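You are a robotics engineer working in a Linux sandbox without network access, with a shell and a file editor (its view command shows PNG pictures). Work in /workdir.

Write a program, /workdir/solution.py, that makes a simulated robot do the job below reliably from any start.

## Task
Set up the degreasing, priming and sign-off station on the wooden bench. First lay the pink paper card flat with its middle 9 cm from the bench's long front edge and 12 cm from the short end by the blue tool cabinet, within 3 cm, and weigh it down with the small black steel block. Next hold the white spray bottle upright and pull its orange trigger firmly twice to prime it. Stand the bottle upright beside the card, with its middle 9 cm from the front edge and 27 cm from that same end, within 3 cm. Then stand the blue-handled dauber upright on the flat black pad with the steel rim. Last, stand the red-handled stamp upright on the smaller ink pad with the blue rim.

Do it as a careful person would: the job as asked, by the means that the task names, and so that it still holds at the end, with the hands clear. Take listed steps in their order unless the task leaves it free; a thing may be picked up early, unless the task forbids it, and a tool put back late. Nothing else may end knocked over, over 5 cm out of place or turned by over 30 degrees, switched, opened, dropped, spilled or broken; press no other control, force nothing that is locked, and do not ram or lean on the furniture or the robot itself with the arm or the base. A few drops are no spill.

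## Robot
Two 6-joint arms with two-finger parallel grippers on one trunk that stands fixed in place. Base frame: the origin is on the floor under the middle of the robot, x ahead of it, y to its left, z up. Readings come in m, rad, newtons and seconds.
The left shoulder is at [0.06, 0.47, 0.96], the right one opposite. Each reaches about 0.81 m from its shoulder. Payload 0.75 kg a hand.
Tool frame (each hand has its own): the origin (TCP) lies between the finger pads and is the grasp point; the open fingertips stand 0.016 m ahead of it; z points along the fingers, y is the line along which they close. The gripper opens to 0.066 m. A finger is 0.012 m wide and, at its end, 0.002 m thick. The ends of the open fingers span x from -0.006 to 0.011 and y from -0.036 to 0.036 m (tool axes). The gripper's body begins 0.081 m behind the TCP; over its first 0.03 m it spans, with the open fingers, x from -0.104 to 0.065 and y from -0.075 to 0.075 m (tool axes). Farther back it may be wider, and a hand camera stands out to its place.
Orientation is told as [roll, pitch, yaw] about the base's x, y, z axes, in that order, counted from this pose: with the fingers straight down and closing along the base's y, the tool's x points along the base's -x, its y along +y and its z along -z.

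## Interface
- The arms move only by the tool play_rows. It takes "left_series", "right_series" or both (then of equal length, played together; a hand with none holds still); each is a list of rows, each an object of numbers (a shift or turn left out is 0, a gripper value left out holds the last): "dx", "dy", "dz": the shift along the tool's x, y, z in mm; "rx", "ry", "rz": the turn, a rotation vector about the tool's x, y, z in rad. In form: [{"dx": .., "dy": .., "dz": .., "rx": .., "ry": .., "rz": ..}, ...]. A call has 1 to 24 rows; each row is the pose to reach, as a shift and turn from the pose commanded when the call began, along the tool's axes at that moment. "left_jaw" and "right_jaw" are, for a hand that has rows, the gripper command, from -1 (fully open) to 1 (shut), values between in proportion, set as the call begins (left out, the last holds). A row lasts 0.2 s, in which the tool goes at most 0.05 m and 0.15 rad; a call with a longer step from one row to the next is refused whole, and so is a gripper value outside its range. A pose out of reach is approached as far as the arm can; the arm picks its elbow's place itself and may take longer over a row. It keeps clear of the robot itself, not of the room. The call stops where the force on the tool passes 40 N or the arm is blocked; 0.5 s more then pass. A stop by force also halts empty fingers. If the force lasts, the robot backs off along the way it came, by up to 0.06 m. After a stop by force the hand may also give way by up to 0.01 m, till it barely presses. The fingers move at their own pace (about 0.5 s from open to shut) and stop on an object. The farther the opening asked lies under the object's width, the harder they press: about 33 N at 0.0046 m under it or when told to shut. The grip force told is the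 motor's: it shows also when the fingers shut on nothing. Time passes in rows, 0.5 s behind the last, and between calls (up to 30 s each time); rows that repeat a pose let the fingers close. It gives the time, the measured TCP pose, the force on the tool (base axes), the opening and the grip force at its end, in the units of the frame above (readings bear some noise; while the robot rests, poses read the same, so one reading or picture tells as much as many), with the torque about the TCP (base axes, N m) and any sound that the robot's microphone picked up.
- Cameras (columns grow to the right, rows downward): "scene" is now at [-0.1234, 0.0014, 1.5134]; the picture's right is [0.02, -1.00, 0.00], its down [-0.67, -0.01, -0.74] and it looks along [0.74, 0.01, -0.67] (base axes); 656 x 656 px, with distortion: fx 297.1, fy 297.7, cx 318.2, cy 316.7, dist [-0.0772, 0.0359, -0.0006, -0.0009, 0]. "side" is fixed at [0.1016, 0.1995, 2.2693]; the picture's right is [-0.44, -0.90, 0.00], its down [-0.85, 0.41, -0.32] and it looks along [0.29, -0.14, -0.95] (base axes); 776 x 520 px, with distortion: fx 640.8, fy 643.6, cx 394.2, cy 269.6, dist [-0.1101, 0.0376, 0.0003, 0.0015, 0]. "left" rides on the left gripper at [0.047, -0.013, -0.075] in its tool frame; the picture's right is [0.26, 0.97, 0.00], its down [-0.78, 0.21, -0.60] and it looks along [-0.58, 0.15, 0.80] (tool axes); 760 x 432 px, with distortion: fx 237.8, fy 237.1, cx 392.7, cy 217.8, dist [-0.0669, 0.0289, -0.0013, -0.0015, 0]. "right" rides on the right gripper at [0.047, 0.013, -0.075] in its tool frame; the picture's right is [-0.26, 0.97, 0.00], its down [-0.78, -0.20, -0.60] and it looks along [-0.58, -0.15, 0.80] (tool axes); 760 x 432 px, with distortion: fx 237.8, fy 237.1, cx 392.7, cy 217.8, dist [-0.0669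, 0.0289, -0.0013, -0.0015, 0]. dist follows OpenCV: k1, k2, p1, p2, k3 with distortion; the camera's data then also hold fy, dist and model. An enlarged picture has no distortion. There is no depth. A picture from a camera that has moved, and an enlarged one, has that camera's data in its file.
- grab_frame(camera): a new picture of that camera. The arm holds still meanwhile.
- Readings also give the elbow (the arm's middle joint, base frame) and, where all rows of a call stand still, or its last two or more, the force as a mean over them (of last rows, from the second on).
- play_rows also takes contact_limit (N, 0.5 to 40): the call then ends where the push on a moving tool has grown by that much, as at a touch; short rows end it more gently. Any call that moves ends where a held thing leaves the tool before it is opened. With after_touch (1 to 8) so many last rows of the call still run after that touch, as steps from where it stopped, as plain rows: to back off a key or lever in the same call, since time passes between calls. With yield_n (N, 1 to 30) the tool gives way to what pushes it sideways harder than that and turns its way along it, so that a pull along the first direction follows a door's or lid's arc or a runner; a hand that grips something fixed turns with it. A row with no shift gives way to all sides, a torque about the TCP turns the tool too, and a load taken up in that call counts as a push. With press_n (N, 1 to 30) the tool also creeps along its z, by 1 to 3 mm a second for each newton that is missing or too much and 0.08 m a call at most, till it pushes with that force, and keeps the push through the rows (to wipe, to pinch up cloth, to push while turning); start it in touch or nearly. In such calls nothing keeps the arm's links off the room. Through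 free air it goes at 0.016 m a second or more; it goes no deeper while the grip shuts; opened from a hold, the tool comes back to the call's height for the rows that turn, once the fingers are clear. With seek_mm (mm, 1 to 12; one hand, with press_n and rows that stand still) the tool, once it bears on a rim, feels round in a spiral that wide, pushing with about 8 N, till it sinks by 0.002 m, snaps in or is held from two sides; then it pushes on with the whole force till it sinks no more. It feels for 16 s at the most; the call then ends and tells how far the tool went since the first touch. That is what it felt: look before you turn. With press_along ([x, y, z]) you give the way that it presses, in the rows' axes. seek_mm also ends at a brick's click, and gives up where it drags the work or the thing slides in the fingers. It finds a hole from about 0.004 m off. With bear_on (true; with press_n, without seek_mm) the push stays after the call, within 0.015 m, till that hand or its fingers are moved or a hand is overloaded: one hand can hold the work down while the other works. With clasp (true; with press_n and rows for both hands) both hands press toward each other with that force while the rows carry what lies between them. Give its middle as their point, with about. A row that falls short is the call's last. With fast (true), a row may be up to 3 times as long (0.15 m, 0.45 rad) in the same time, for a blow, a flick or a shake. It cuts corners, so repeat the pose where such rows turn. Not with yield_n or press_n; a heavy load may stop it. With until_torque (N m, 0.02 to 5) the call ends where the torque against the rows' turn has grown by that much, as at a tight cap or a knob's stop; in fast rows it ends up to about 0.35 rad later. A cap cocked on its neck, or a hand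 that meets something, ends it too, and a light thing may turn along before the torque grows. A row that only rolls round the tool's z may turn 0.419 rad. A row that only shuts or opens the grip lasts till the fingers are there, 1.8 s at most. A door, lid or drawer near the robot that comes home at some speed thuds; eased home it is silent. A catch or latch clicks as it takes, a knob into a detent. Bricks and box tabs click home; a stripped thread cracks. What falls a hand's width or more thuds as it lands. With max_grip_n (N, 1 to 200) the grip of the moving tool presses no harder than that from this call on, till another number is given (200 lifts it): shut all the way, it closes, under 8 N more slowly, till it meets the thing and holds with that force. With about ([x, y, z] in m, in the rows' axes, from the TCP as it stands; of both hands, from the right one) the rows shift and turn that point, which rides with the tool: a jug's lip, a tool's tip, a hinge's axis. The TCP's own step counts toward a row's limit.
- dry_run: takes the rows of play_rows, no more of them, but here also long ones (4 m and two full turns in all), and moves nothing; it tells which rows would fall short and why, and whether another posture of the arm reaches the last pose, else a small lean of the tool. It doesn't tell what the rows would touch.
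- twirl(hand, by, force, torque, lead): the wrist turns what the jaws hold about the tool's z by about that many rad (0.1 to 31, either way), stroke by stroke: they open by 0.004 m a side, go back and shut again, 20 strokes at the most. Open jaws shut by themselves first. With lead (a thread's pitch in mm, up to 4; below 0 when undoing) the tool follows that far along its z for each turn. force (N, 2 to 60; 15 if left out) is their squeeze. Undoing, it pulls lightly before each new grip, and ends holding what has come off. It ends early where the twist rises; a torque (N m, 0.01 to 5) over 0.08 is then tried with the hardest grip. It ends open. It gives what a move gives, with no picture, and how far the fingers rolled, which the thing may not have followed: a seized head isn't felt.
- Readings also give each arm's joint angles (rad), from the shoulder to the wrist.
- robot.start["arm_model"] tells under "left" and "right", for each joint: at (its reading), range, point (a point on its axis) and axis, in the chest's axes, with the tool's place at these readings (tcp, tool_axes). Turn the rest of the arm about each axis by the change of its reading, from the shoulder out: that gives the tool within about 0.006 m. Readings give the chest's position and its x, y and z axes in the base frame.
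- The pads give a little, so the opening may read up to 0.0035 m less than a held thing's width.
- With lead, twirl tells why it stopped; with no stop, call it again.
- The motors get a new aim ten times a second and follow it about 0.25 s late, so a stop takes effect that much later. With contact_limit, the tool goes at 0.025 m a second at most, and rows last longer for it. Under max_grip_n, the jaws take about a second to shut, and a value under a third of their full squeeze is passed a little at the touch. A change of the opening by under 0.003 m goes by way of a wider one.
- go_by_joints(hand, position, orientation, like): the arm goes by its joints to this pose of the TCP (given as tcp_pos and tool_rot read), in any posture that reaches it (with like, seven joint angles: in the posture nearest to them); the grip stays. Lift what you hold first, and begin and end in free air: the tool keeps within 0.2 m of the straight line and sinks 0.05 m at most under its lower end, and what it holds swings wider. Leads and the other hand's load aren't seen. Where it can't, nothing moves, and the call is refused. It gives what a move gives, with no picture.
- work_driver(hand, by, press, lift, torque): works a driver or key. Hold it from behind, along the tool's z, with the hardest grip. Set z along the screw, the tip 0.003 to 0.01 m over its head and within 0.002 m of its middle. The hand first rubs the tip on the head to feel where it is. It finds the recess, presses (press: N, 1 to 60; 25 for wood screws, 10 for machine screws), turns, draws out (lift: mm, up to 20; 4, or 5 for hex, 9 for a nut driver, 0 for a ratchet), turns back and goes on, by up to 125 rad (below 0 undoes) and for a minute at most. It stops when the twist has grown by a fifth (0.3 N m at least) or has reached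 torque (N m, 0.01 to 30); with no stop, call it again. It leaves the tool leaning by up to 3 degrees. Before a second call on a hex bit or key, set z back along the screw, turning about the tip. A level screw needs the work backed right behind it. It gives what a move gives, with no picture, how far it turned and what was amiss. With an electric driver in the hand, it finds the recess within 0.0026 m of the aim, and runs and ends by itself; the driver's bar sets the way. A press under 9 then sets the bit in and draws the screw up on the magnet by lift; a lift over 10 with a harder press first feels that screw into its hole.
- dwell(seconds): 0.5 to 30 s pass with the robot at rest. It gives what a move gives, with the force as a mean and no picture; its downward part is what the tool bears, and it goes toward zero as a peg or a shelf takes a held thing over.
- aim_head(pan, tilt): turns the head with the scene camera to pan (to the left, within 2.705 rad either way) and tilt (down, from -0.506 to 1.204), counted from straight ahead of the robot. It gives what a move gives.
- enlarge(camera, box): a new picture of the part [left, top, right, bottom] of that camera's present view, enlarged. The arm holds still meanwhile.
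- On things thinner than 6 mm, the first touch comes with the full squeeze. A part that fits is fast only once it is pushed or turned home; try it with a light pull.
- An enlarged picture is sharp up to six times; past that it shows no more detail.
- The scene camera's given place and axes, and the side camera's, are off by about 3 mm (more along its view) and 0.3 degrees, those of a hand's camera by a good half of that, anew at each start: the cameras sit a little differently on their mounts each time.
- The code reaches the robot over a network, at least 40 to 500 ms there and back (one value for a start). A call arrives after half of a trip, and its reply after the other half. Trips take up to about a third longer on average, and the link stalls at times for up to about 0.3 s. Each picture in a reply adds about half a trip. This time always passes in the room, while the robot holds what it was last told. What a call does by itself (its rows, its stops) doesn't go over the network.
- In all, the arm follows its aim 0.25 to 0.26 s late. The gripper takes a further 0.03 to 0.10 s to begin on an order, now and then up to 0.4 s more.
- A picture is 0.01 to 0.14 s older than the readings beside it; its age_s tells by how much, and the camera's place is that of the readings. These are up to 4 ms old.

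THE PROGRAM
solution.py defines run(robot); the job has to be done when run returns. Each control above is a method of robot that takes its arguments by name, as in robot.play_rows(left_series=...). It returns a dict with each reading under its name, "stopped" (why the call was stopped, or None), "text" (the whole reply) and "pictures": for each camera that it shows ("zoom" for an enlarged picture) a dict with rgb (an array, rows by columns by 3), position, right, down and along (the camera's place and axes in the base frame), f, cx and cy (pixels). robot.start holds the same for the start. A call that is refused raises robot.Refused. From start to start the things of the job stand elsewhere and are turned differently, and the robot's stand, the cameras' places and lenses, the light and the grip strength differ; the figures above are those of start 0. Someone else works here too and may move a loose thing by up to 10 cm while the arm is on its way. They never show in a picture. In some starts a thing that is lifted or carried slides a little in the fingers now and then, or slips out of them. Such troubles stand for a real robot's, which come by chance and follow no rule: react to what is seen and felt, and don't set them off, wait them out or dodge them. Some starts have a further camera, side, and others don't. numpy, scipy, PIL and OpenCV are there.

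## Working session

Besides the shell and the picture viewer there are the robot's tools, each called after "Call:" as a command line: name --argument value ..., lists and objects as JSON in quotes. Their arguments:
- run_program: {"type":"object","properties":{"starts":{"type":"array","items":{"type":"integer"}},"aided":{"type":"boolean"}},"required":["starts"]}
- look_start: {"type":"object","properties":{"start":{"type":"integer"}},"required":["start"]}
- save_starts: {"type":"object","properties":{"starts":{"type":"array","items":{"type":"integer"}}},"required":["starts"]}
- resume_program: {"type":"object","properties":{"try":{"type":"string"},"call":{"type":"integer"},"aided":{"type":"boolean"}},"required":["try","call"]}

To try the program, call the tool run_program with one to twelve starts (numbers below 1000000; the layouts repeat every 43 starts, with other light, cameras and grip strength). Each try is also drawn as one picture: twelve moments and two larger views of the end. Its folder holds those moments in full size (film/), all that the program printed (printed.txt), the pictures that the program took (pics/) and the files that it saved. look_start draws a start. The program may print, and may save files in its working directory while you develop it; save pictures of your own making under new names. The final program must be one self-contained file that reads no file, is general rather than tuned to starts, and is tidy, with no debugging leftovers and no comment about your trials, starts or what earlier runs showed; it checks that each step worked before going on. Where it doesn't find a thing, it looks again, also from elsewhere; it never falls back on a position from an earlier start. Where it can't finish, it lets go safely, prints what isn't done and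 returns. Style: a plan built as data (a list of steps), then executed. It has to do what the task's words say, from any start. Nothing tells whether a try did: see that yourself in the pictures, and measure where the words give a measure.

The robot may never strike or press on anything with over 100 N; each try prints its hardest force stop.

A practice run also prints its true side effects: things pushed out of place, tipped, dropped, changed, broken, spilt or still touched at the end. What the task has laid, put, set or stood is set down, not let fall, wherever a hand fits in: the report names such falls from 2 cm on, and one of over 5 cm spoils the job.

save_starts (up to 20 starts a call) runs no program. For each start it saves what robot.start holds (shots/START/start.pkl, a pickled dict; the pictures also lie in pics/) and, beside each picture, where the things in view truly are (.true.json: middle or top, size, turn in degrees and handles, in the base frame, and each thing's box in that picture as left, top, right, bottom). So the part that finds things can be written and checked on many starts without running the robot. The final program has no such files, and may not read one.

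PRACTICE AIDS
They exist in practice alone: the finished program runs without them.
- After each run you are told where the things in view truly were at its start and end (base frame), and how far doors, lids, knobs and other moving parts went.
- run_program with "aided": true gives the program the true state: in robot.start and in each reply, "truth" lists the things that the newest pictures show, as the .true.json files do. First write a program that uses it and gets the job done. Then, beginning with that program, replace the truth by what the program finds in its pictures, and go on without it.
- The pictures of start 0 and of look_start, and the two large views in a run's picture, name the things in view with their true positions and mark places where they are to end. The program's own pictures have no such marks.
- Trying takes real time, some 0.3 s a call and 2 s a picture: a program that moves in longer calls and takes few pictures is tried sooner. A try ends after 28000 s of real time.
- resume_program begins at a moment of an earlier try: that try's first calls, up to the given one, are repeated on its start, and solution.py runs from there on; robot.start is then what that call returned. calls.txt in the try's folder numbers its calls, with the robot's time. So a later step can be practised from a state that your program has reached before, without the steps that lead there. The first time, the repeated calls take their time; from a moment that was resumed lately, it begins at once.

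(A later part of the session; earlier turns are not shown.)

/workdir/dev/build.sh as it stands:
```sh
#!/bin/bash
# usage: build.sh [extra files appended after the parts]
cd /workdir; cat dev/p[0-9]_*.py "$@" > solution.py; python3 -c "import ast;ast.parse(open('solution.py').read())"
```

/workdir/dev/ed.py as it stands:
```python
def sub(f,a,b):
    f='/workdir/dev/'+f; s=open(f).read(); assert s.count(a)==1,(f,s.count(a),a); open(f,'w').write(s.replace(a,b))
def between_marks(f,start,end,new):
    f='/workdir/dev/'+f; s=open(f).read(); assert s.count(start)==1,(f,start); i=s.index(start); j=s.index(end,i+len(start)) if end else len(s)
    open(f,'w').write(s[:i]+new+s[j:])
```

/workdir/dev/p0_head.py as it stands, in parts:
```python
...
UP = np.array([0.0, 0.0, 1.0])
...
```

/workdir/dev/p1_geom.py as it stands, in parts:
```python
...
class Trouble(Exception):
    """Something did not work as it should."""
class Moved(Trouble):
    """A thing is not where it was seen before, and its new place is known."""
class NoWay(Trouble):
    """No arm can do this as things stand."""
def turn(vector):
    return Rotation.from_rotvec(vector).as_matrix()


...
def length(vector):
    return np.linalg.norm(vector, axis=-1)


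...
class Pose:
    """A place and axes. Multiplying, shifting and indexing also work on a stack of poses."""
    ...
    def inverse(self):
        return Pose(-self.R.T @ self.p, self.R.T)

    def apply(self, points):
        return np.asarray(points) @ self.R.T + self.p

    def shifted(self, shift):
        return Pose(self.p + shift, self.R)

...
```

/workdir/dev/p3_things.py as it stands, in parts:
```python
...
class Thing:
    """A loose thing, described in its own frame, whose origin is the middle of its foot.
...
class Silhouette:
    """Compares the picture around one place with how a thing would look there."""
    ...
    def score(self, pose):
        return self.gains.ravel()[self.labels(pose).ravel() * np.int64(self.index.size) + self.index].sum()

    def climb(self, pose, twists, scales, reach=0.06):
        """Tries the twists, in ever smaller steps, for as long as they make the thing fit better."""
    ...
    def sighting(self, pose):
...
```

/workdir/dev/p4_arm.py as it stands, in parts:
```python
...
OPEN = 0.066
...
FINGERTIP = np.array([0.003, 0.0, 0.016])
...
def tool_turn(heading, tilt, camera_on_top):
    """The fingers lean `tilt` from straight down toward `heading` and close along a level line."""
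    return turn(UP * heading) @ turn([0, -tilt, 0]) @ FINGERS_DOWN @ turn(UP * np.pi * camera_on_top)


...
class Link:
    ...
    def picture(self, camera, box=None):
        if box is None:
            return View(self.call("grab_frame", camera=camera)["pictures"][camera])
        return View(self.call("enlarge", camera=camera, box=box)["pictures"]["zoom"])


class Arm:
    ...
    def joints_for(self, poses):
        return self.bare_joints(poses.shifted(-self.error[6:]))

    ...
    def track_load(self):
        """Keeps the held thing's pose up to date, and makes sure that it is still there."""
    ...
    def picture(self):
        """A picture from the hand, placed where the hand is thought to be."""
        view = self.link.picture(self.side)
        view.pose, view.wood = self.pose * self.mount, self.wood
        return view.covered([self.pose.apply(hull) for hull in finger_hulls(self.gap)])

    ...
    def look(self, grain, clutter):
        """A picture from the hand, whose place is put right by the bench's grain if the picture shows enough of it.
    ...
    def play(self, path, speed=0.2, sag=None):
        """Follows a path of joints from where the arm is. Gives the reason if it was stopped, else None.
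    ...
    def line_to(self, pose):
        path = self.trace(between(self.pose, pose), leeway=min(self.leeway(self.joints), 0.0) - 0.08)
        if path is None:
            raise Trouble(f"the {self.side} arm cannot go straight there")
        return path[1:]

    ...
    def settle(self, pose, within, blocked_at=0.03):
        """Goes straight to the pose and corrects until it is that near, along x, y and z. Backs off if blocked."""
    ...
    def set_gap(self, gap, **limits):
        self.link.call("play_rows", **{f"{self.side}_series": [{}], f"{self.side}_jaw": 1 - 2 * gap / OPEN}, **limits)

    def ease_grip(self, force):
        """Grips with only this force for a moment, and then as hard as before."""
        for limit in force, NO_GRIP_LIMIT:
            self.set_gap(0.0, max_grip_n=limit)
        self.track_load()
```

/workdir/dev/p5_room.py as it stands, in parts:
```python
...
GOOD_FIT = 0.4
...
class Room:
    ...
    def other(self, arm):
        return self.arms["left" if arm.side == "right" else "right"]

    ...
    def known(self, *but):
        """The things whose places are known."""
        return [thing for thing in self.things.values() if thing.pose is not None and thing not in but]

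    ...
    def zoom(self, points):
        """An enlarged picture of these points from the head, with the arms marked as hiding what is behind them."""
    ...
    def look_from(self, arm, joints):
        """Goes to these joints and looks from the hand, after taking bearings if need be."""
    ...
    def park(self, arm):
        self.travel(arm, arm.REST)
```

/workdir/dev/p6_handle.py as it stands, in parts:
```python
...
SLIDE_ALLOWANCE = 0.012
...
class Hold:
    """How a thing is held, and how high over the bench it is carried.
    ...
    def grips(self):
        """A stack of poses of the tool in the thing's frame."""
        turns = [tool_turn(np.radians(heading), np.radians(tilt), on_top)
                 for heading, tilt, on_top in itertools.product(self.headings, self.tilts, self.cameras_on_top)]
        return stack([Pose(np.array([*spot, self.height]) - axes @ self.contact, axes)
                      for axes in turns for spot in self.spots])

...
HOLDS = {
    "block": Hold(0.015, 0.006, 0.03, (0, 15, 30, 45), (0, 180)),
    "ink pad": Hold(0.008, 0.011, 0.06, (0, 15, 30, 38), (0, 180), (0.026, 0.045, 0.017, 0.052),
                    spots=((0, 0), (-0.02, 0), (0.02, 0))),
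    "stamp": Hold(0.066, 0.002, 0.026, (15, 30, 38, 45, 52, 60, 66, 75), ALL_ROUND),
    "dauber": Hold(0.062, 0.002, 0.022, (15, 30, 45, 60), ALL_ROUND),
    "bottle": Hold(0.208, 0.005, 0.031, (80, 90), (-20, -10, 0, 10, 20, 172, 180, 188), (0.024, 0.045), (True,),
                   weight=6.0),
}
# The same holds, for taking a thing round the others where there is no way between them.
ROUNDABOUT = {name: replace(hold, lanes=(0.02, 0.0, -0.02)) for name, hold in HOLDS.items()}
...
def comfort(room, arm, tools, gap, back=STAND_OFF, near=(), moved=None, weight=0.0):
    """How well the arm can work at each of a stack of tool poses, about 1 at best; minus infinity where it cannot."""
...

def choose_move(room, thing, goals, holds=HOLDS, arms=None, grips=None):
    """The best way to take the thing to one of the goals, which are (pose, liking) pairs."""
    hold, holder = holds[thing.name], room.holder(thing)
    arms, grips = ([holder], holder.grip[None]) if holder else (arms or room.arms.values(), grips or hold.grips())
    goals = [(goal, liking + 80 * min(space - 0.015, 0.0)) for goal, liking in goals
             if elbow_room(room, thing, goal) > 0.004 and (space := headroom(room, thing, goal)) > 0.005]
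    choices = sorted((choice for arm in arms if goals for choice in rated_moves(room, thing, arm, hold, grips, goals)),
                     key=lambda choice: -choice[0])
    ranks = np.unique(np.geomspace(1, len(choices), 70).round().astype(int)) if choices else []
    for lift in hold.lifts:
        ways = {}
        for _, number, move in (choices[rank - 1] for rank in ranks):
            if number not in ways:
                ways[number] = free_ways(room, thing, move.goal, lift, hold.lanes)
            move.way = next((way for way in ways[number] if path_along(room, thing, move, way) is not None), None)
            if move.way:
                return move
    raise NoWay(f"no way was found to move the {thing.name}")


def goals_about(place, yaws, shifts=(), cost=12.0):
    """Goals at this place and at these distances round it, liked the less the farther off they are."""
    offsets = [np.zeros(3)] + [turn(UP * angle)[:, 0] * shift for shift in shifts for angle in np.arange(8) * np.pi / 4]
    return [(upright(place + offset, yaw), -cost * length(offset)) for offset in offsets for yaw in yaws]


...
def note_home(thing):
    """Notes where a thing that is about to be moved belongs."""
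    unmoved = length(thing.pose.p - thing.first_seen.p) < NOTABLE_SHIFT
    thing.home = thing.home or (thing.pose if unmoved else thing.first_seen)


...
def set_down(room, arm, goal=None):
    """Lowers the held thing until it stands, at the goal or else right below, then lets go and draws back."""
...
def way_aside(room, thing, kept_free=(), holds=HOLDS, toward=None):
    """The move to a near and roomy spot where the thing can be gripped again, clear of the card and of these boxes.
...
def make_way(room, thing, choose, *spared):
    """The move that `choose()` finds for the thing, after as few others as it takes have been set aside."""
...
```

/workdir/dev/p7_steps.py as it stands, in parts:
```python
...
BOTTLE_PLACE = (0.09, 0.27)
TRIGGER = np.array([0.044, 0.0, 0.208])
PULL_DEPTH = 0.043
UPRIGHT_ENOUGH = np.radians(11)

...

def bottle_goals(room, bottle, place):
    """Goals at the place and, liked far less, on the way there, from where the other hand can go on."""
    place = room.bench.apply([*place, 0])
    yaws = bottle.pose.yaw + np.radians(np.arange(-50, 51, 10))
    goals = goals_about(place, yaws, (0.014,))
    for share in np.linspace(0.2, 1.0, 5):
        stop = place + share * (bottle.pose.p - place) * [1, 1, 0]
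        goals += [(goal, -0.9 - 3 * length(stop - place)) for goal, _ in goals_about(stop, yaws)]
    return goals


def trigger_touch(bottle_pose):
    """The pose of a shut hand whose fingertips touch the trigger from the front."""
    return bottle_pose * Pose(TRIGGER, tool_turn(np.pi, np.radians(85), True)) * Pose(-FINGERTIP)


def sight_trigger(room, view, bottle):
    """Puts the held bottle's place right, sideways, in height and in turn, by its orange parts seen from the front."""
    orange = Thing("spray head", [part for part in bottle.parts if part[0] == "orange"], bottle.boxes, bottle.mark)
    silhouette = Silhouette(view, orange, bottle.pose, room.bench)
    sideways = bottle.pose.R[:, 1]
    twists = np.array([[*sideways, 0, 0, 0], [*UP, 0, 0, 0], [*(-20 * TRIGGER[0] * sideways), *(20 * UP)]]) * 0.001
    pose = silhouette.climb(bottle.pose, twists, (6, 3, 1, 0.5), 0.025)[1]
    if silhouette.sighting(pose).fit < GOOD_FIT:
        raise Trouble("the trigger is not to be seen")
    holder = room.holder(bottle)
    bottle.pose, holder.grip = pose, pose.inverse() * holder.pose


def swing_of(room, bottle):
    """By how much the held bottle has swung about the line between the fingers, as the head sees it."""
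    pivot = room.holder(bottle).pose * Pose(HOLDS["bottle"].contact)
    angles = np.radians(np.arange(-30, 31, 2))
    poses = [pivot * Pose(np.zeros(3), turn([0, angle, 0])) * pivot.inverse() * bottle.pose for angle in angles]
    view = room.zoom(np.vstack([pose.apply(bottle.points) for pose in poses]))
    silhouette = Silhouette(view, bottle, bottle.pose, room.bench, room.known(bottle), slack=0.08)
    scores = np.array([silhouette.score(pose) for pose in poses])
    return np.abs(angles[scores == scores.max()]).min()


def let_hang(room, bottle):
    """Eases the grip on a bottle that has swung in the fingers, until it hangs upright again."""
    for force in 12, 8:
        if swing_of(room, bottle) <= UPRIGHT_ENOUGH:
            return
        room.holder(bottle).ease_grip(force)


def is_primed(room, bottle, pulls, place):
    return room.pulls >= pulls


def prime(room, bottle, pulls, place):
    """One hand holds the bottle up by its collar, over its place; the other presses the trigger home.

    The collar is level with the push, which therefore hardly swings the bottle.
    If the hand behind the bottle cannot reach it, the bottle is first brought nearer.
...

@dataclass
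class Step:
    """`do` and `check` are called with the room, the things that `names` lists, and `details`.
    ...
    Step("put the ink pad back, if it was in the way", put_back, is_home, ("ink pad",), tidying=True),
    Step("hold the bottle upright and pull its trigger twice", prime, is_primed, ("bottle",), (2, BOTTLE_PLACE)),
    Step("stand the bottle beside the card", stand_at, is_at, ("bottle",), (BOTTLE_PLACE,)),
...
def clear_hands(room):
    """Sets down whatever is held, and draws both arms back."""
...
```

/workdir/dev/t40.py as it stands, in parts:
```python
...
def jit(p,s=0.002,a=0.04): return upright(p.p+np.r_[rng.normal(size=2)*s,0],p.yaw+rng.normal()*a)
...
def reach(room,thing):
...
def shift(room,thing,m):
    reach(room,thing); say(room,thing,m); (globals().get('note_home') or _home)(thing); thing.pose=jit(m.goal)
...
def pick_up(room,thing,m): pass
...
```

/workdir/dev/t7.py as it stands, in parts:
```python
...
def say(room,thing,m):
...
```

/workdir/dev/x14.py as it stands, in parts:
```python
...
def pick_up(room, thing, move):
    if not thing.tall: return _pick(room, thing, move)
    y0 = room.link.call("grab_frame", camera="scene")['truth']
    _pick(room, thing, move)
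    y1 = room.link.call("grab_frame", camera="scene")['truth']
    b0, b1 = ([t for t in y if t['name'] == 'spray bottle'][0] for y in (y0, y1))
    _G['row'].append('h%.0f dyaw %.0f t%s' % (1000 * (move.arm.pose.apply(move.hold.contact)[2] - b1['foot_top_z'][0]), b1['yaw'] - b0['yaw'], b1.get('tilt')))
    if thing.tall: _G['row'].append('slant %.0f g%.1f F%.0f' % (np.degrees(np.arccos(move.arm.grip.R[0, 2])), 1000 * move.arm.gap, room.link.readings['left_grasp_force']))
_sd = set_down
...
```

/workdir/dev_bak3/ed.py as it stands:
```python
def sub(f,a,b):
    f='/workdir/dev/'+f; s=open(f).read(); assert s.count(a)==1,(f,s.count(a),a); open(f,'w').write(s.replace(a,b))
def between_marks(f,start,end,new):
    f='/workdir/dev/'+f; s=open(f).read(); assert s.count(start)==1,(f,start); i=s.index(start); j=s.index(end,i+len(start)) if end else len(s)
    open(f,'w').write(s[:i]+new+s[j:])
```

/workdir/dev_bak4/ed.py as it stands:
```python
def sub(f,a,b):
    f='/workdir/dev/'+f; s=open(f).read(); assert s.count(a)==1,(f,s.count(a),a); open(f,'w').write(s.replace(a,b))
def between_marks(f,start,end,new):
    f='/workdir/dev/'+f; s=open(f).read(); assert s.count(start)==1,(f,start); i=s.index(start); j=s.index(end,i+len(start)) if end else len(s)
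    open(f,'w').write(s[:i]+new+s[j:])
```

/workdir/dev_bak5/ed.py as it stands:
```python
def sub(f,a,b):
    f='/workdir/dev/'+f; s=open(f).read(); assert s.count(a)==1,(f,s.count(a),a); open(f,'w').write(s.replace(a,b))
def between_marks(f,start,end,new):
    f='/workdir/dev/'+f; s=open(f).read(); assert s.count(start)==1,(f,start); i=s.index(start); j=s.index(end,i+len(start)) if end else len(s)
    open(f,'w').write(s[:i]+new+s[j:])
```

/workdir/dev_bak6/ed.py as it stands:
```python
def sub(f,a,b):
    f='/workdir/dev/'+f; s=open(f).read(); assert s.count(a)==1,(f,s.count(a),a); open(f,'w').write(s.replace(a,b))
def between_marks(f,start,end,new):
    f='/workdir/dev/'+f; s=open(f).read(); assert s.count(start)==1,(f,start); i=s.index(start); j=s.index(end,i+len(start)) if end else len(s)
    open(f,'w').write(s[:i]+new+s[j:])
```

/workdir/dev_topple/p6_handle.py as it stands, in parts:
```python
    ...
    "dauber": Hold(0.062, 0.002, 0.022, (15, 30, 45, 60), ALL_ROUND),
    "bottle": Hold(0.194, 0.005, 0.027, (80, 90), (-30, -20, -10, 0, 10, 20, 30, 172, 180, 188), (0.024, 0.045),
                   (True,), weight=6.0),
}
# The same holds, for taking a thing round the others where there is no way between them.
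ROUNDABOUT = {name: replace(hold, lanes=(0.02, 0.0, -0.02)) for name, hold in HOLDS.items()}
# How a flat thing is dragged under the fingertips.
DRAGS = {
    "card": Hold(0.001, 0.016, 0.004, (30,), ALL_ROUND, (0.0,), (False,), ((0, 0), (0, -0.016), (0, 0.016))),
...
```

```bash
cd /workdir; python3 - <<'E'
exec(open('dev/ed.py').read())
sub('p6_handle.py','''    "bottle": Hold(0.208, 0.005, 0.031, (80, 90), (-20, -10, 0, 10, 20, 172, 180, 188), (0.024, 0.045), (True,),
                   weight=6.0),
}
''','''    "bottle": Hold(0.194, 0.005, 0.027, (80, 90), (-30, -20, -10, 0, 10, 20, 30, 172, 180, 188), (0.024, 0.045),
                   (True,), weight=6.0),
}
# The bottle is carried by its neck, where the collar stops it if it slides. For priming it is held by the collar,
# which is level with the push on the trigger, so that the push does not swing it.
BY_COLLAR = replace(HOLDS["bottle"], height=0.208, width=0.031, headings=(-20, -10, 0, 10, 20), lifts=(0.02,))
''')
sub('p6_handle.py','''holds=HOLDS, arms=None, grips=None):''','''holds=HOLDS, arms=None):''')
sub('p6_handle.py','''(arms or room.arms.values(), grips or hold.grips())''','''(arms or room.arms.values(), hold.grips())''')
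between_marks('p7_steps.py','def bottle_goals(','def trigger_touch(','')
between_marks('p7_steps.py','def sight_trigger(','@dataclass\nclass Step','''def sight_trigger(room, view, bottle):
    """Puts the held bottle's place right, sideways, in height and in turn, by its orange parts seen from the front."""
    orange = Thing("spray head", [part for part in bottle.parts if part[0] == "orange"], bottle.boxes, bottle.mark)
    silhouette = Silhouette(view, orange, bottle.pose, room.bench, slack=0.03)
    sideways = bottle.pose.R[:, 1]
    twists = np.array([[*sideways, 0, 0, 0], [*UP, 0, 0, 0], [*(-20 * TRIGGER[0] * sideways), *(20 * UP)]]) * 0.001
    pose = silhouette.climb(bottle.pose, twists, (6, 3, 1, 0.5), 0.025)[1]
    if silhouette.sighting(pose).fit < GOOD_FIT:
        raise Trouble("the trigger is not to be seen")
    holder = room.holder(bottle)
    bottle.pose, holder.grip = pose, pose.inverse() * holder.pose
    if holder.grip.apply(BY_COLLAR.contact)[2] > BY_COLLAR.height + SLIDE_ALLOWANCE:
        raise Trouble("the bottle has slid down in the fingers")


def swing_of(room, bottle):
    """By how much the held bottle has swung about the line between the fingers, as the head sees it."""
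    pivot = room.holder(bottle).pose * Pose(BY_COLLAR.contact)
    angles = np.radians(np.arange(-30, 31, 2))
    poses = [pivot * Pose(np.zeros(3), turn([0, angle, 0])) * pivot.inverse() * bottle.pose for angle in angles]
    view = room.zoom(np.vstack([pose.apply(bottle.points) for pose in poses]))
    silhouette = Silhouette(view, bottle, bottle.pose, room.bench, room.known(bottle), slack=0.08)
    scores = np.array([silhouette.score(pose) for pose in poses])
    return np.abs(angles[scores == scores.max()]).min()


def let_hang(room, bottle):
    """Eases the grip on a bottle that has swung in the fingers, until it hangs upright again."""
    for force in 12, 8:
        if swing_of(room, bottle) <= UPRIGHT_ENOUGH:
            return
        room.holder(bottle).ease_grip(force)


def hold_up(room, bottle, holder):
    """Lifts the bottle by its collar, from behind. If the hands cannot work on it there, it is first brought nearer."""
    hand = room.other(holder)

    def choose():
        if comfort(room, hand, trigger_touch(bottle.pose.shifted(UP * 0.02))[None], OPEN, moved=bottle)[0] < 0:
            raise NoWay("the trigger is out of reach")
        goals = goals_about(bottle.pose.p, [bottle.pose.yaw], (0.012,))
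        return choose_move(room, bottle, goals, {bottle.name: BY_COLLAR}, [holder])

    try:
        move = make_way(room, bottle, choose)
    except NoWay:
        shift(room, bottle, way_aside(room, bottle, toward=(holder.shoulder + hand.shoulder) / 2))
        clear_hands(room)
        move = make_way(room, bottle, choose)
    pick_up(room, bottle, move)


def pull_trigger(room, bottle, hand, depth):
    """Pushes the trigger with the shut fingers. Tells whether it clicked and then held the hand back at its stop."""
    for distance in 0.025, 0.012:
        hand.settle(trigger_touch(bottle.pose, distance), 0.003)
        sight_trigger(room, hand.picture(), bottle)
    clicks, sag = room.link.clicks, hand.sag
    ready, aim = trigger_touch(bottle.pose, 0.025), trigger_touch(bottle.pose, -depth)
    hand.play(hand.line_to(aim), 0.08)
    held_back = hand.pose.inverse().apply(aim.p)[2]
    hand.move(ready, sag=sag)
    room.holder(bottle).track_load()
    return room.link.clicks > clicks and held_back > FIRM_LAG


def is_primed(room, bottle, pulls):
    return room.pulls >= pulls


def prime(room, bottle, pulls):
    """The hand behind the bottle holds it up; the other presses the trigger home, the deeper after a weak pull."""
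    holder = min(room.arms.values(), key=lambda arm: arm.shoulder @ bottle.pose.R[:, 0])
    hand = room.other(holder)
    hold_up(room, bottle, holder)
    hand.set_gap(OPEN)
    room.look_from(hand, hand.joints_for(trigger_touch(bottle.pose, 0.075))[0])
    hand.settle(trigger_touch(bottle.pose, 0.04), 0.006)
    sight_trigger(room, room.look(hand), bottle)
    hand.set_gap(0.004)
    weak_pulls = 0
    while room.pulls < pulls:
        if pull_trigger(room, bottle, hand, PULL_DEPTH + 0.005 * weak_pulls):
            room.pulls += 1
        else:
            weak_pulls += 1
        let_hang(room, bottle)
        if weak_pulls == 3:
            raise Trouble("the trigger cannot be pressed home")
    hand.move(trigger_touch(bottle.pose, 0.06))
    room.park(hand)
    set_down(room, holder)


def stand_at(room, bottle, place):
    """Stands the bottle at the place or, if no hand reaches that far, on the way there, from where the other can go on.

    Once the bottle is lifted, its way is planned again, for the grip that the hand has truly got.
    """
    def choose():
        yaws = bottle.pose.yaw + np.radians(np.arange(-50, 51, 10))
        goals = goals_about(middle, yaws, (0.014,))
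        for share in np.linspace(0.2, 1.0, 5):
            stop = middle + share * (bottle.pose.p - middle) * [1, 1, 0]
            goals += [(goal, -0.9 - 3 * length(stop - middle)) for goal, _ in goals_about(stop, yaws)]
        return choose_move(room, bottle, goals)

    middle = room.bench.apply([*place, 0])
    move = make_way(room, bottle, choose)
    pick_up(room, bottle, move)
    with suppress(NoWay):
        move = choose()
    shift(room, bottle, move)


''')
between_marks('p7_steps.py','def trigger_touch(','def sight_trigger(','''def trigger_touch(bottle_pose, short_by=0.0):
    """The pose of a shut hand whose fingertips touch the trigger from the front, or are that far short of it."""
    return bottle_pose * Pose(TRIGGER, tool_turn(np.pi, np.radians(85), True)) * Pose(-FINGERTIP - UP * short_by)


''')
sub('p7_steps.py','''PULL_DEPTH = 0.043
''','''# How far beyond the first touch the hand aims, and how far at least a firm push leaves it short of that aim.
PULL_DEPTH = 0.043
FIRM_LAG = 0.009
''')
sub('p7_steps.py','''("bottle",), (2, BOTTLE_PLACE)),''','''("bottle",), (2,)),''')
E
sed -n 1,20p dev/p7_steps.py; grep -n "def carry" -A4 dev/t40.py
```

```text
# ---------------------------------------------------------------- the steps

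CARD_PLACE = (0.09, 0.12)
BOTTLE_PLACE = (0.09, 0.27)
TRIGGER = np.array([0.044, 0.0, 0.208])
# How far beyond the first touch the hand aims, and how far at least a firm push leaves it short of that aim.
PULL_DEPTH = 0.043
FIRM_LAG = 0.009
UPRIGHT_ENOUGH = np.radians(11)


def is_at(room, thing, place, within=0.027):
    return not room.holder(thing) and length(room.bench.inverse().apply(thing.pose.p)[:2] - place) < within


def slide_to(room, card, place):
    """Slides the card to the place, as clear of the ink pad's own place as can be."""
    pad, middle = room.things["ink pad"], room.bench.apply([*place, 0])
35:def carry(room,thing,m,**k):
36-    shift(room,thing,m); room.pulls=2; raise Moved('primed')
37-def pick_up(room,thing,m): pass
38-def clear_hands(room): pass
39-def trial(s,seed,when,to=None,show=True):
```

```bash
cd /workdir; python3 - <<'E'
exec(open('dev/ed.py').read())
sub('t40.py','''def pick_up(room,thing,m): pass
''','''def pick_up(room,thing,m):
    if m.hold is BY_COLLAR:
        reach(room,thing); out.append('PRIME'); say(room,thing,m); note_home(thing); thing.pose=jit(m.goal); room.pulls=2; raise Moved('primed')
''')
E
(python3 dev/t40.py 50:51 99 $(seq 0 21) > /tmp/r_a.txt 2>&1 & python3 dev/t40.py 50:51 99 $(seq 22 42) > /tmp/r_b.txt 2>&1; wait); cat /tmp/r_a.txt /tmp/r_b.txt | awk '{print $1}' | sort | uniq -c; cat /tmp/r_a.txt /tmp/r_b.txt | python3 -c "
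import sys,re
for l in sys.stdin:
    p=l.split(); print(p[0],p[1],'|'.join(x.strip().replace('bott ','').replace(' t90T','') for x in l.split('|') if 'bott' in x or 'PRIME' in x), '' if '{' not in l else l[l.index('{'):].strip())"
```

```text
     43 ok
ok 0 PRIME|l h-109 (37,407)|l h-92 (90,270) 
ok 1 PRIME|l h-111 (39,429)|l h-77 (80,280) 
ok 2 PRIME|l h-91 t80T (75,438)|l h-89 t80T (90,270) 
ok 3 PRIME|l h-102 (37,342)|l h-96 (90,270) 
ok 4 PRIME|l h-72 (120,380)|l h-61 (90,270) 
ok 5 PRIME|l h-100 (39,469)|r h83 (90,270) 
ok 6 PRIME|l h-100 (119,405)|l h-90 (90,270) 
ok 7 PRIME|l h-90 (107,354)|l h-72 (90,270) 
ok 8 PRIME|l h-68 (42,368)|r h85 (90,270) 
ok 9 PRIME|l h-96 (44,427)|r h89 (90,270) 
ok 10 PRIME|l h-97 (77,348)|l h-87 (90,270) 
ok 11 PRIME|l h-85 (72,386)|l h-87 (90,284) 
ok 12 PRIME|l h-87 (63,361)|l h-88 (80,280) 
ok 13 PRIME|l h-91 (80,433)|r h79 (90,270) 
ok 14 PRIME|l h-99 (53,341)|l h-90 (90,270) 
ok 15 PRIME|l h-69 (71,346)|r h83 (90,270) 
ok 16 PRIME|l h-113 (27,411)|l h-94 (90,270) 
ok 17 PRIME|l h-93 (114,359)|l h-96 (90,270) 
ok 18 PRIME|l h-78 (101,389)|r h91 (76,270) 
ok 19 PRIME|l h-91 (93,343)|l h-89 (90,270) 
ok 20 PRIME|l h-97 (35,291)|l h-89 (90,270) 
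ok 21 PRIME|l h-109 (51,399)|l h-85 (90,270) 
ok 22 PRIME|l h-70 (96,359)|r h85 (100,280) 
ok 23 PRIME|l h-110 (81,345)|l h-88 (90,270) 
ok 24 PRIME|l h-85 (68,330)|l h-84 (90,270) 
ok 25 PRIME|l h-78 (80,361)|r h83 (90,270) 
ok 26 PRIME|l h-99 (89,386)|l h-89 (90,270) 
ok 27 PRIME|l h-110 (36,361)|l h-89 (90,270) 
ok 28 PRIME|l h-109 t80T (63,413)|l h-102 (90,270) 
ok 29 PRIME|l h-73 (99,386)|l h-70 (80,280) 
ok 30 PRIME|l h-108 (42,321)|l h-90 (90,270) 
ok 31 PRIME|l h-92 (22,368)|r h92 (90,270) 
ok 32 PRIME|l h-106 (70,402)|l h-85 (90,270) 
ok 33 PRIME|l h-99 (100,323)|l h-88 (90,270) 
ok 34 PRIME|l h-99 (29,318)|l h-96 (90,270) 
ok 35 PRIME|l h-87 (88,344)|l h-90 (90,270) 
ok 36 PRIME|l h-108 t80T (59,443)|l h-87 (90,270) 
ok 37 PRIME|l h-73 (87,387)|r h74 (90,270) 
ok 38 PRIME|l h-91 (75,379)|l h-71 (90,284) 
ok 39 PRIME|l h-90 (54,372)|l h-81 (80,280) 
ok 40 PRIME|l h-96 (47,343)|l h-96 (90,270) 
ok 41 PRIME|l h-97 (104,324)|l h-89 (90,270) 
ok 42 PRIME|l h-110 (84,420)|l h-95 (90,270) 
```

```bash
cd /workdir; python3 - <<'E'
exec(open('dev/ed.py').read())
sub('x14.py',"'slant %.0f g%.1f F%.0f' % (np.degrees(np.arccos(move.arm.grip.R[0, 2])), 1000 * move.arm.gap, room.link.readings['left_grasp_force'])","'%s slant %.0f g%.1f' % (move.arm.side[0], np.degrees(np.arccos(move.arm.grip.R[0, 2])), 1000 * move.arm.gap)")
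E
bash dev/build.sh dev/dbg.py dev/x14.py && (cd /tmp/ld && python3 -c "import runpy; print(runpy.run_path('/workdir/solution.py')['run'])")
```

```text
<function run at 0x7fa8d9160860>
```

Call:
run_program --starts '[124,230,246,157,134,165]' --aided true

```text
start 124: the program ran to its end; ended at 345 s after 260 calls; force stops 0; side effects: none; picture: runs/058_start124/film.png
truly, at the start (base frame, m): index card middle [0.509, -0.088, 0.901], turned 180.0 degrees; fitting bench top top [0.78, 0.85, 0.9], turned -90.0 degrees; setting block middle [0.48, -0.32, 0.912], turned 180.0 degrees; spray bottle middle [0.505, 0.026, 1.035], turned 90.0 degrees; spray bottle trigger middle [0.505, -0.01, 1.125], turned to -0.0 degrees (shut 0.0, open 20.0); primer dauber middle [0.487, 0.31, 0.942], turned -64.0 degrees; primer pad middle [0.513, 0.168, 0.909], turned 114.0 degrees; rubber stamp middle [0.566, -0.299, 0.939], turned -94.0 degrees; ink pad middle [0.542, -0.2, 0.907], turned 17.0 degrees
truly, at the end (base frame, m): index card middle [0.509, -0.228, 0.901], turned -179.0 degrees; fitting bench top top [0.78, 0.85, 0.9], turned -90.0 degrees; setting block middle [0.502, -0.238, 0.915], turned 123.0 degrees; spray bottle middle [0.51, -0.075, 1.035], turned 94.0 degrees; spray bottle trigger middle [0.512, -0.111, 1.125], turned to -0.0 degrees (shut 0.0, open 20.0); primer dauber middle [0.509, 0.166, 0.961], turned -65.0 degrees; primer pad middle [0.513, 0.168, 0.909], turned 114.0 degrees; rubber stamp middle [0.545, -0.158, 0.954], turned -21.0 degrees; ink pad middle [0.543, -0.16, 0.908], turned 7.0 degrees; plastic cup middle [0.55, 0.56, 0.95], turned 180.0 degrees; kitchen scale tare button middle [0.514, 0.725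, 0.919], slid to -0.0 (shut 0.0, open 0.002)
truly, parts that move: spray bottle trigger turns from 0 (shut) to 20 (open) degrees: -0 at the start, -0 to 20 on the way, -0 at the end; kitchen scale tare button slides from 0 (shut) to 2 (open) mm: -0 at the start, -0 to -0 on the way, -0 at the end; warming oven heat dial turns from 0 (shut) to 270 (open) degrees: -0 at the start, -0 to -0 on the way, -0 at the end; warming oven door turns from 0 (shut) to 110 (open) degrees: 0 at the start, 0 to 0 on the way, 0 at the end; right fitting bench drawer slides from 0 (shut) to 465 (open) mm: 0 at the start, 0 to 0 on the way, 0 at the end
Setback: the bottle has slid down in the fingers.
Setback: the right arm cannot go straight there.
All steps are done.
h231 dyaw 2 t1 | l slant 0 g30.1 | down: h231 z0 t1 | h210 dyaw 2 t1 | l slant 14 g29.0 | in 1/20.0 | saw 0 true 0 g29.0 | in 0/20.0 | saw 0 true 0 g29.0 | down: h209 z18 t0 | h194 dyaw -1 t0 | l slant 20 g27.3 | down: h195 z31 t1

start 230: the program ran to its end; ended at 277 s after 196 calls; force stops 0; side effects: none; picture: runs/058_start230/film.png
truly, at the start (base frame, m): index card middle [0.476, -0.173, 0.901], turned -180.0 degrees; fitting bench top top [0.78, 0.8, 0.9], turned -90.0 degrees; setting block middle [0.461, -0.386, 0.912], turned 176.0 degrees; spray bottle middle [0.505, -0.059, 1.035], turned 90.0 degrees; spray bottle trigger middle [0.505, -0.095, 1.125], turned to -0.0 degrees (shut 0.0, open 20.0); primer dauber middle [0.535, 0.388, 0.942], turned -134.0 degrees; primer pad middle [0.529, 0.276, 0.909], turned 117.0 degrees; rubber stamp middle [0.579, -0.267, 0.939], turned 56.0 degrees; ink pad middle [0.689, -0.165, 0.907], turned 39.0 degrees
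truly, at the end (base frame, m): index card middle [0.52, -0.277, 0.901], turned -179.0 degrees; fitting bench top top [0.78, 0.8, 0.9], turned -90.0 degrees; setting block middle [0.519, -0.278, 0.915], turned -179.0 degrees; spray bottle middle [0.524, -0.131, 1.035], turned 96.0 degrees; spray bottle trigger middle [0.528, -0.168, 1.125], turned to -0.0 degrees (shut 0.0, open 20.0); primer dauber middle [0.53, 0.276, 0.961], turned -105.0 degrees; primer pad middle [0.529, 0.276, 0.909], turned 117.0 degrees; rubber stamp middle [0.69, -0.163, 0.953], turned 47.0 degrees; ink pad middle [0.689, -0.165, 0.907], turned 38.0 degrees; plastic cup middle [0.55, 0.51, 0.95], turned -180.0 degrees; kitchen scale tare button middle [0.514, 0.675, 0.919], slid to -0.0 (shut 0.0, open 0.002)
truly, parts that move: spray bottle trigger turns from 0 (shut) to 20 (open) degrees: -0 at the start, -0 to 20 on the way, -0 at the end; kitchen scale tare button slides from 0 (shut) to 2 (open) mm: -0 at the start, -0 to -0 on the way, -0 at the end; warming oven door turns from 0 (shut) to 110 (open) degrees: 0 at the start, 0 to 0 on the way, 0 at the end; warming oven heat dial turns from 0 (shut) to 270 (open) degrees: -0 at the start, -0 to -0 on the way, -0 at the end; right fitting bench drawer slides from 0 (shut) to 465 (open) mm: 0 at the start, 0 to 0 on the way, 0 at the end
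All steps are done.
h208 dyaw 0 t0 | l slant 20 g31.8 | in 5/20.0 | saw 4 true 5 g29.6 | in 4/20.0 | saw 4 true 4 g29.6 | down: h214 z12 t4 | h194 dyaw 0 t0 | r slant 180 g29.0 | down: h193 z30 t1

start 246: the program ran to its end; ended at 327 s after 251 calls; force stops 0; side effects: none; picture: runs/058_start246/film.png
truly, at the start (base frame, m): index card middle [0.43, -0.243, 0.901], turned -180.0 degrees; fitting bench top top [0.73, 0.75, 0.9], turned -90.0 degrees; setting block middle [0.419, -0.429, 0.912], turned -149.0 degrees; spray bottle middle [0.404, -0.086, 1.035], turned 90.0 degrees; spray bottle trigger middle [0.404, -0.122, 1.125], turned to -0.0 degrees (shut 0.0, open 20.0); primer dauber middle [0.442, 0.313, 0.942], turned -180.0 degrees; primer pad middle [0.492, 0.078, 0.909], turned -43.0 degrees; rubber stamp middle [0.527, -0.38, 0.939], turned 61.0 degrees; ink pad middle [0.616, -0.198, 0.907], turned 54.0 degrees; plastic cup middle [0.5, 0.46, 0.95], turned -180.0 degrees; kitchen scale tare button middle [0.464, 0.625, 0.919], slid to -0.0 (shut 0.0, open 0.002); adhesive nozzle middle [0.64, 0.405, 0.93], turned -180.0 degrees; kitchen scale middle [0.55, 0.68, 0.909], turned -90.0 degrees; adhesive nozzle middle [0.67, 0.485, 0.93], turned -180.0 degrees; sponge middle [0.7, 0.3, 0.916]; adhesive nozzle middle [0.745, 0.43, 0.93], turned -180.0 degrees
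truly, at the end (base frame, m): index card middle [0.463, -0.309, 0.901], turned 178.0 degrees; fitting bench top top [0.73, 0.75, 0.9], turned -90.0 degrees; setting block middle [0.469, -0.307, 0.915], turned -120.0 degrees; spray bottle middle [0.468, -0.181, 1.035], turned 81.0 degrees; spray bottle trigger middle [0.462, -0.217, 1.125], turned to -0.0 degrees (shut 0.0, open 20.0); primer dauber middle [0.488, 0.076, 0.961], turned 131.0 degrees; primer pad middle [0.492, 0.078, 0.909], turned -43.0 degrees; rubber stamp middle [0.617, -0.2, 0.953], turned 55.0 degrees; ink pad middle [0.616, -0.198, 0.907], turned 54.0 degrees; kitchen scale tare button middle [0.464, 0.625, 0.919], slid to -0.0 (shut 0.0, open 0.002); plastic cup middle [0.5, 0.46, 0.95], turned -180.0 degrees; kitchen scale middle [0.55, 0.68, 0.909], turned -90.0 degrees
truly, parts that move: spray bottle trigger turns from 0 (shut) to 20 (open) degrees: -0 at the start, -0 to 20 on the way, -0 at the end; kitchen scale tare button slides from 0 (shut) to 2 (open) mm: -0 at the start, -0 to -0 on the way, -0 at the end; warming oven door turns from 0 (shut) to 110 (open) degrees: 0 at the start, 0 to 0 on the way, 0 at the end; warming oven heat dial turns from 0 (shut) to 270 (open) degrees: -0 at the start, -0 to -0 on the way, -0 at the end; right fitting bench drawer slides from 0 (shut) to 465 (open) mm: 0 at the start, 0 to 0 on the way, 0 at the end
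All steps are done.
h208 dyaw 0 t0 | l slant 0 g32.3 | in 3/20.0 | saw 0 true 3 g28.8 | in 4/20.0 | saw 0 true 4 g28.6 | down: h214 z14 t4 | h199 dyaw 1 t1 | r slant 180 g27.7 | down: h199 z22 t1

start 157: the program ran to its end; ended at 239 s after 174 calls; force stops 1, the hardest at 40 N; side effects: none; picture: runs/058_start157/film.png
truly, at the start (base frame, m): index card middle [0.38, -0.103, 0.901], turned 180.0 degrees; fitting bench top top [0.68, 0.85, 0.9], turned -90.0 degrees; setting block middle [0.382, -0.334, 0.912], turned 91.0 degrees; spray bottle middle [0.393, 0.057, 1.035], turned 90.0 degrees; spray bottle trigger middle [0.393, 0.021, 1.125], turned to -0.0 degrees (shut 0.0, open 20.0); primer dauber middle [0.348, 0.299, 0.942], turned 15.0 degrees; primer pad middle [0.423, 0.168, 0.909], turned 180.0 degrees; rubber stamp middle [0.447, -0.293, 0.939], turned -130.0 degrees; ink pad middle [0.601, -0.146, 0.907], turned 103.0 degrees; warming oven door middle [0.661, -0.134, 1.215], turned to 0.0 degrees (shut 0.0, open 110.0); warming oven heat dial middle [0.644, -0.24, 0.972], turned to -0.0 degrees (shut 0.0, open 270.0); measuring jug middle [0.63, 0.24, 0.972], turned 20.0 degrees; right fitting bench drawer middle [0.547, 0.111, 0.777], slid to 0.0 (shut 0.0, open 0.465)
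truly, at the end (base frame, m): index card middle [0.407, -0.218, 0.901], turned -179.0 degrees; fitting bench top top [0.68, 0.85, 0.9], turned -90.0 degrees; setting block middle [0.409, -0.213, 0.915], turned 91.0 degrees; spray bottle middle [0.422, -0.083, 1.035], turned 97.0 degrees; spray bottle trigger middle [0.427, -0.12, 1.125], turned to -0.0 degrees (shut 0.0, open 20.0); primer dauber middle [0.427, 0.168, 0.961], turned -3.0 degrees; primer pad middle [0.423, 0.174, 0.909], turned -180.0 degrees; rubber stamp middle [0.605, -0.146, 0.953], turned -77.0 degrees; ink pad middle [0.602, -0.145, 0.907], turned 103.0 degrees; plastic cup middle [0.45, 0.56, 0.95], turned 180.0 degrees; kitchen scale tare button middle [0.414, 0.725, 0.919], slid to -0.0 (shut 0.0, open 0.002); adhesive nozzle middle [0.59, 0.505, 0.93], turned 180.0 degrees; kitchen scale middle [0.5, 0.78, 0.909], turned -90.0 degrees; adhesive nozzle middle [0.62, 0.585, 0.93], turned 180.0 degrees
truly, parts that move: spray bottle trigger turns from 0 (shut) to 20 (open) degrees: -0 at the start, -0 to 20 on the way, -0 at the end; warming oven door turns from 0 (shut) to 110 (open) degrees: 0 at the start, 0 to 0 on the way, 0 at the end; warming oven heat dial turns from 0 (shut) to 270 (open) degrees: -0 at the start, -0 to -0 on the way, -0 at the end; right fitting bench drawer slides from 0 (shut) to 465 (open) mm: 0 at the start, 0 to 0 on the way, 0 at the end; kitchen scale tare button slides from 0 (shut) to 2 (open) mm: -0 at the start, -0 to -0 on the way, -0 at the end
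All steps are done.
h210 dyaw -8 t1 | l slant 22 g32.6 | in 1/10.2 | saw 2 true 1 g32.6 | in 7/12.9 | saw 6 true 6 g32.3 | down: h213 z4 t6 | h194 dyaw -1 t0 | l slant 10 g28.5 | down: h195 z24 t1

start 134: the program ran to its end; ended at 312 s after 222 calls; force stops 0; side effects: none; picture: runs/058_start134/film.png
truly, at the start (base frame, m): index card middle [0.507, -0.148, 0.901], turned 180.0 degrees; fitting bench top top [0.78, 0.8, 0.9], turned -90.0 degrees; setting block middle [0.48, -0.37, 0.912], turned 180.0 degrees; spray bottle middle [0.468, 0.069, 1.035], turned 90.0 degrees; spray bottle trigger middle [0.468, 0.033, 1.125], turned to -0.0 degrees (shut 0.0, open 20.0); primer dauber middle [0.581, 0.343, 0.942], turned 39.0 degrees; primer pad middle [0.54, 0.21, 0.909], turned -69.0 degrees; rubber stamp middle [0.713, -0.347, 0.939], turned 36.0 degrees; ink pad middle [0.55, -0.285, 0.907], turned 73.0 degrees; plastic cup middle [0.55, 0.51, 0.95], turned 180.0 degrees; kitchen scale tare button middle [0.514, 0.675, 0.919], slid to -0.0 (shut 0.0, open 0.002)
truly, at the end (base frame, m): index card middle [0.5, -0.279, 0.901], turned 180.0 degrees; fitting bench top top [0.78, 0.8, 0.9], turned -90.0 degrees; setting block middle [0.486, -0.282, 0.915], turned -120.0 degrees; spray bottle middle [0.52, -0.116, 1.035], turned 111.0 degrees; spray bottle trigger middle [0.533, -0.15, 1.125], turned to -0.0 degrees (shut 0.0, open 20.0); primer dauber middle [0.539, 0.209, 0.961], turned -33.0 degrees; primer pad middle [0.54, 0.21, 0.909], turned -69.0 degrees; rubber stamp middle [0.593, -0.283, 0.954], turned 81.0 degrees; ink pad middle [0.592, -0.284, 0.908], turned 84.0 degrees; plastic cup middle [0.55, 0.51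, 0.95], turned 180.0 degrees; kitchen scale tare button middle [0.514, 0.675, 0.919], slid to -0.0 (shut 0.0, open 0.002)
truly, parts that move: spray bottle trigger turns from 0 (shut) to 20 (open) degrees: -0 at the start, -0 to 20 on the way, -0 at the end; kitchen scale tare button slides from 0 (shut) to 2 (open) mm: -0 at the start, -0 to -0 on the way, -0 at the end; warming oven door turns from 0 (shut) to 110 (open) degrees: 0 at the start, 0 to 0 on the way, 0 at the end; warming oven heat dial turns from 0 (shut) to 270 (open) degrees: -0 at the start, -0 to -0 on the way, -0 at the end; right fitting bench drawer slides from 0 (shut) to 465 (open) mm: 0 at the start, 0 to 0 on the way, 0 at the end
All steps are done.
h209 dyaw 0 t0 | l slant 10 g32.0 | in 0/20.0 | saw 0 true 0 g32.1 | in 0/20.0 | saw 2 true 0 g32.1 | down: h209 z18 t0 | h194 dyaw -1 t0 | r slant 172 g29.0 | down: h197 z25 t1

start 165: the program ran to its end; ended at 274 s after 176 calls; force stops 2, the hardest at 40 N; side effects: none; picture: runs/058_start165/film.png
truly, at the start (base frame, m): index card middle [0.393, -0.171, 0.901], turned 180.0 degrees; fitting bench top top [0.68, 0.85, 0.9], turned -90.0 degrees; setting block middle [0.431, -0.331, 0.912], turned -75.0 degrees; spray bottle middle [0.389, 0.088, 1.035], turned 90.0 degrees; spray bottle trigger middle [0.389, 0.052, 1.125], turned to -0.0 degrees (shut 0.0, open 20.0); primer dauber middle [0.519, 0.36, 0.942], turned 88.0 degrees; primer pad middle [0.389, 0.287, 0.909], turned -18.0 degrees; rubber stamp middle [0.496, -0.196, 0.939], turned -82.0 degrees; ink pad middle [0.596, -0.228, 0.907], turned -62.0 degrees; warming oven door middle [0.661, -0.134, 1.215], turned to 0.0 degrees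 (shut 0.0, open 110.0); warming oven heat dial middle [0.644, -0.24, 0.972], turned to -0.0 degrees (shut 0.0, open 270.0); measuring jug middle [0.63, 0.24, 0.972], turned 20.0 degrees; right fitting bench drawer middle [0.547, 0.111, 0.777], slid to 0.0 (shut 0.0, open 0.465)
truly, at the end (base frame, m): index card middle [0.411, -0.232, 0.901], turned -177.0 degrees; fitting bench top top [0.68, 0.85, 0.9], turned -90.0 degrees; setting block middle [0.411, -0.229, 0.915], turned -28.0 degrees; spray bottle middle [0.424, -0.082, 1.035], turned 94.0 degrees; spray bottle trigger middle [0.427, -0.118, 1.125], turned to -0.0 degrees (shut 0.0, open 20.0); primer dauber middle [0.385, 0.283, 0.961], turned 3.0 degrees; primer pad middle [0.389, 0.287, 0.909], turned -18.0 degrees; rubber stamp middle [0.6, -0.229, 0.953], turned -109.0 degrees; ink pad middle [0.598, -0.228, 0.907], turned -62.0 degrees; plastic cup middle [0.45, 0.56, 0.95], turned 180.0 degrees; kitchen scale tare button middle [0.414, 0.725, 0.919], slid to -0.0 (shut 0.0, open 0.002); adhesive nozzle middle [0.59, 0.505, 0.93], turned 180.0 degrees; kitchen scale middle [0.5, 0.78, 0.909], turned -90.0 degrees; adhesive nozzle middle [0.62, 0.585, 0.93], turned 180.0 degrees
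truly, parts that move: spray bottle trigger turns from 0 (shut) to 20 (open) degrees: -0 at the start, -0 to 6.7 on the way, -0 at the end; warming oven door turns from 0 (shut) to 110 (open) degrees: 0 at the start, 0 to 0 on the way, 0 at the end; warming oven heat dial turns from 0 (shut) to 270 (open) degrees: -0 at the start, -0 to -0 on the way, -0 at the end; right fitting bench drawer slides from 0 (shut) to 465 (open) mm: 0 at the start, 0 to 0 on the way, 0 at the end; kitchen scale tare button slides from 0 (shut) to 2 (open) mm: -0 at the start, -0 to -0 on the way, -0 at the end
All steps are done.
h203 dyaw 0 t0 | l slant 22 g31.5 | in 1/6.5 | saw 2 true 1 g31.5 | in 0/5.1 | saw 2 true 1 g31.5 | down: h206 z5 t1 | h192 dyaw 0 t0 | l slant 1 g28.6 | down: h196 z23 t2
```

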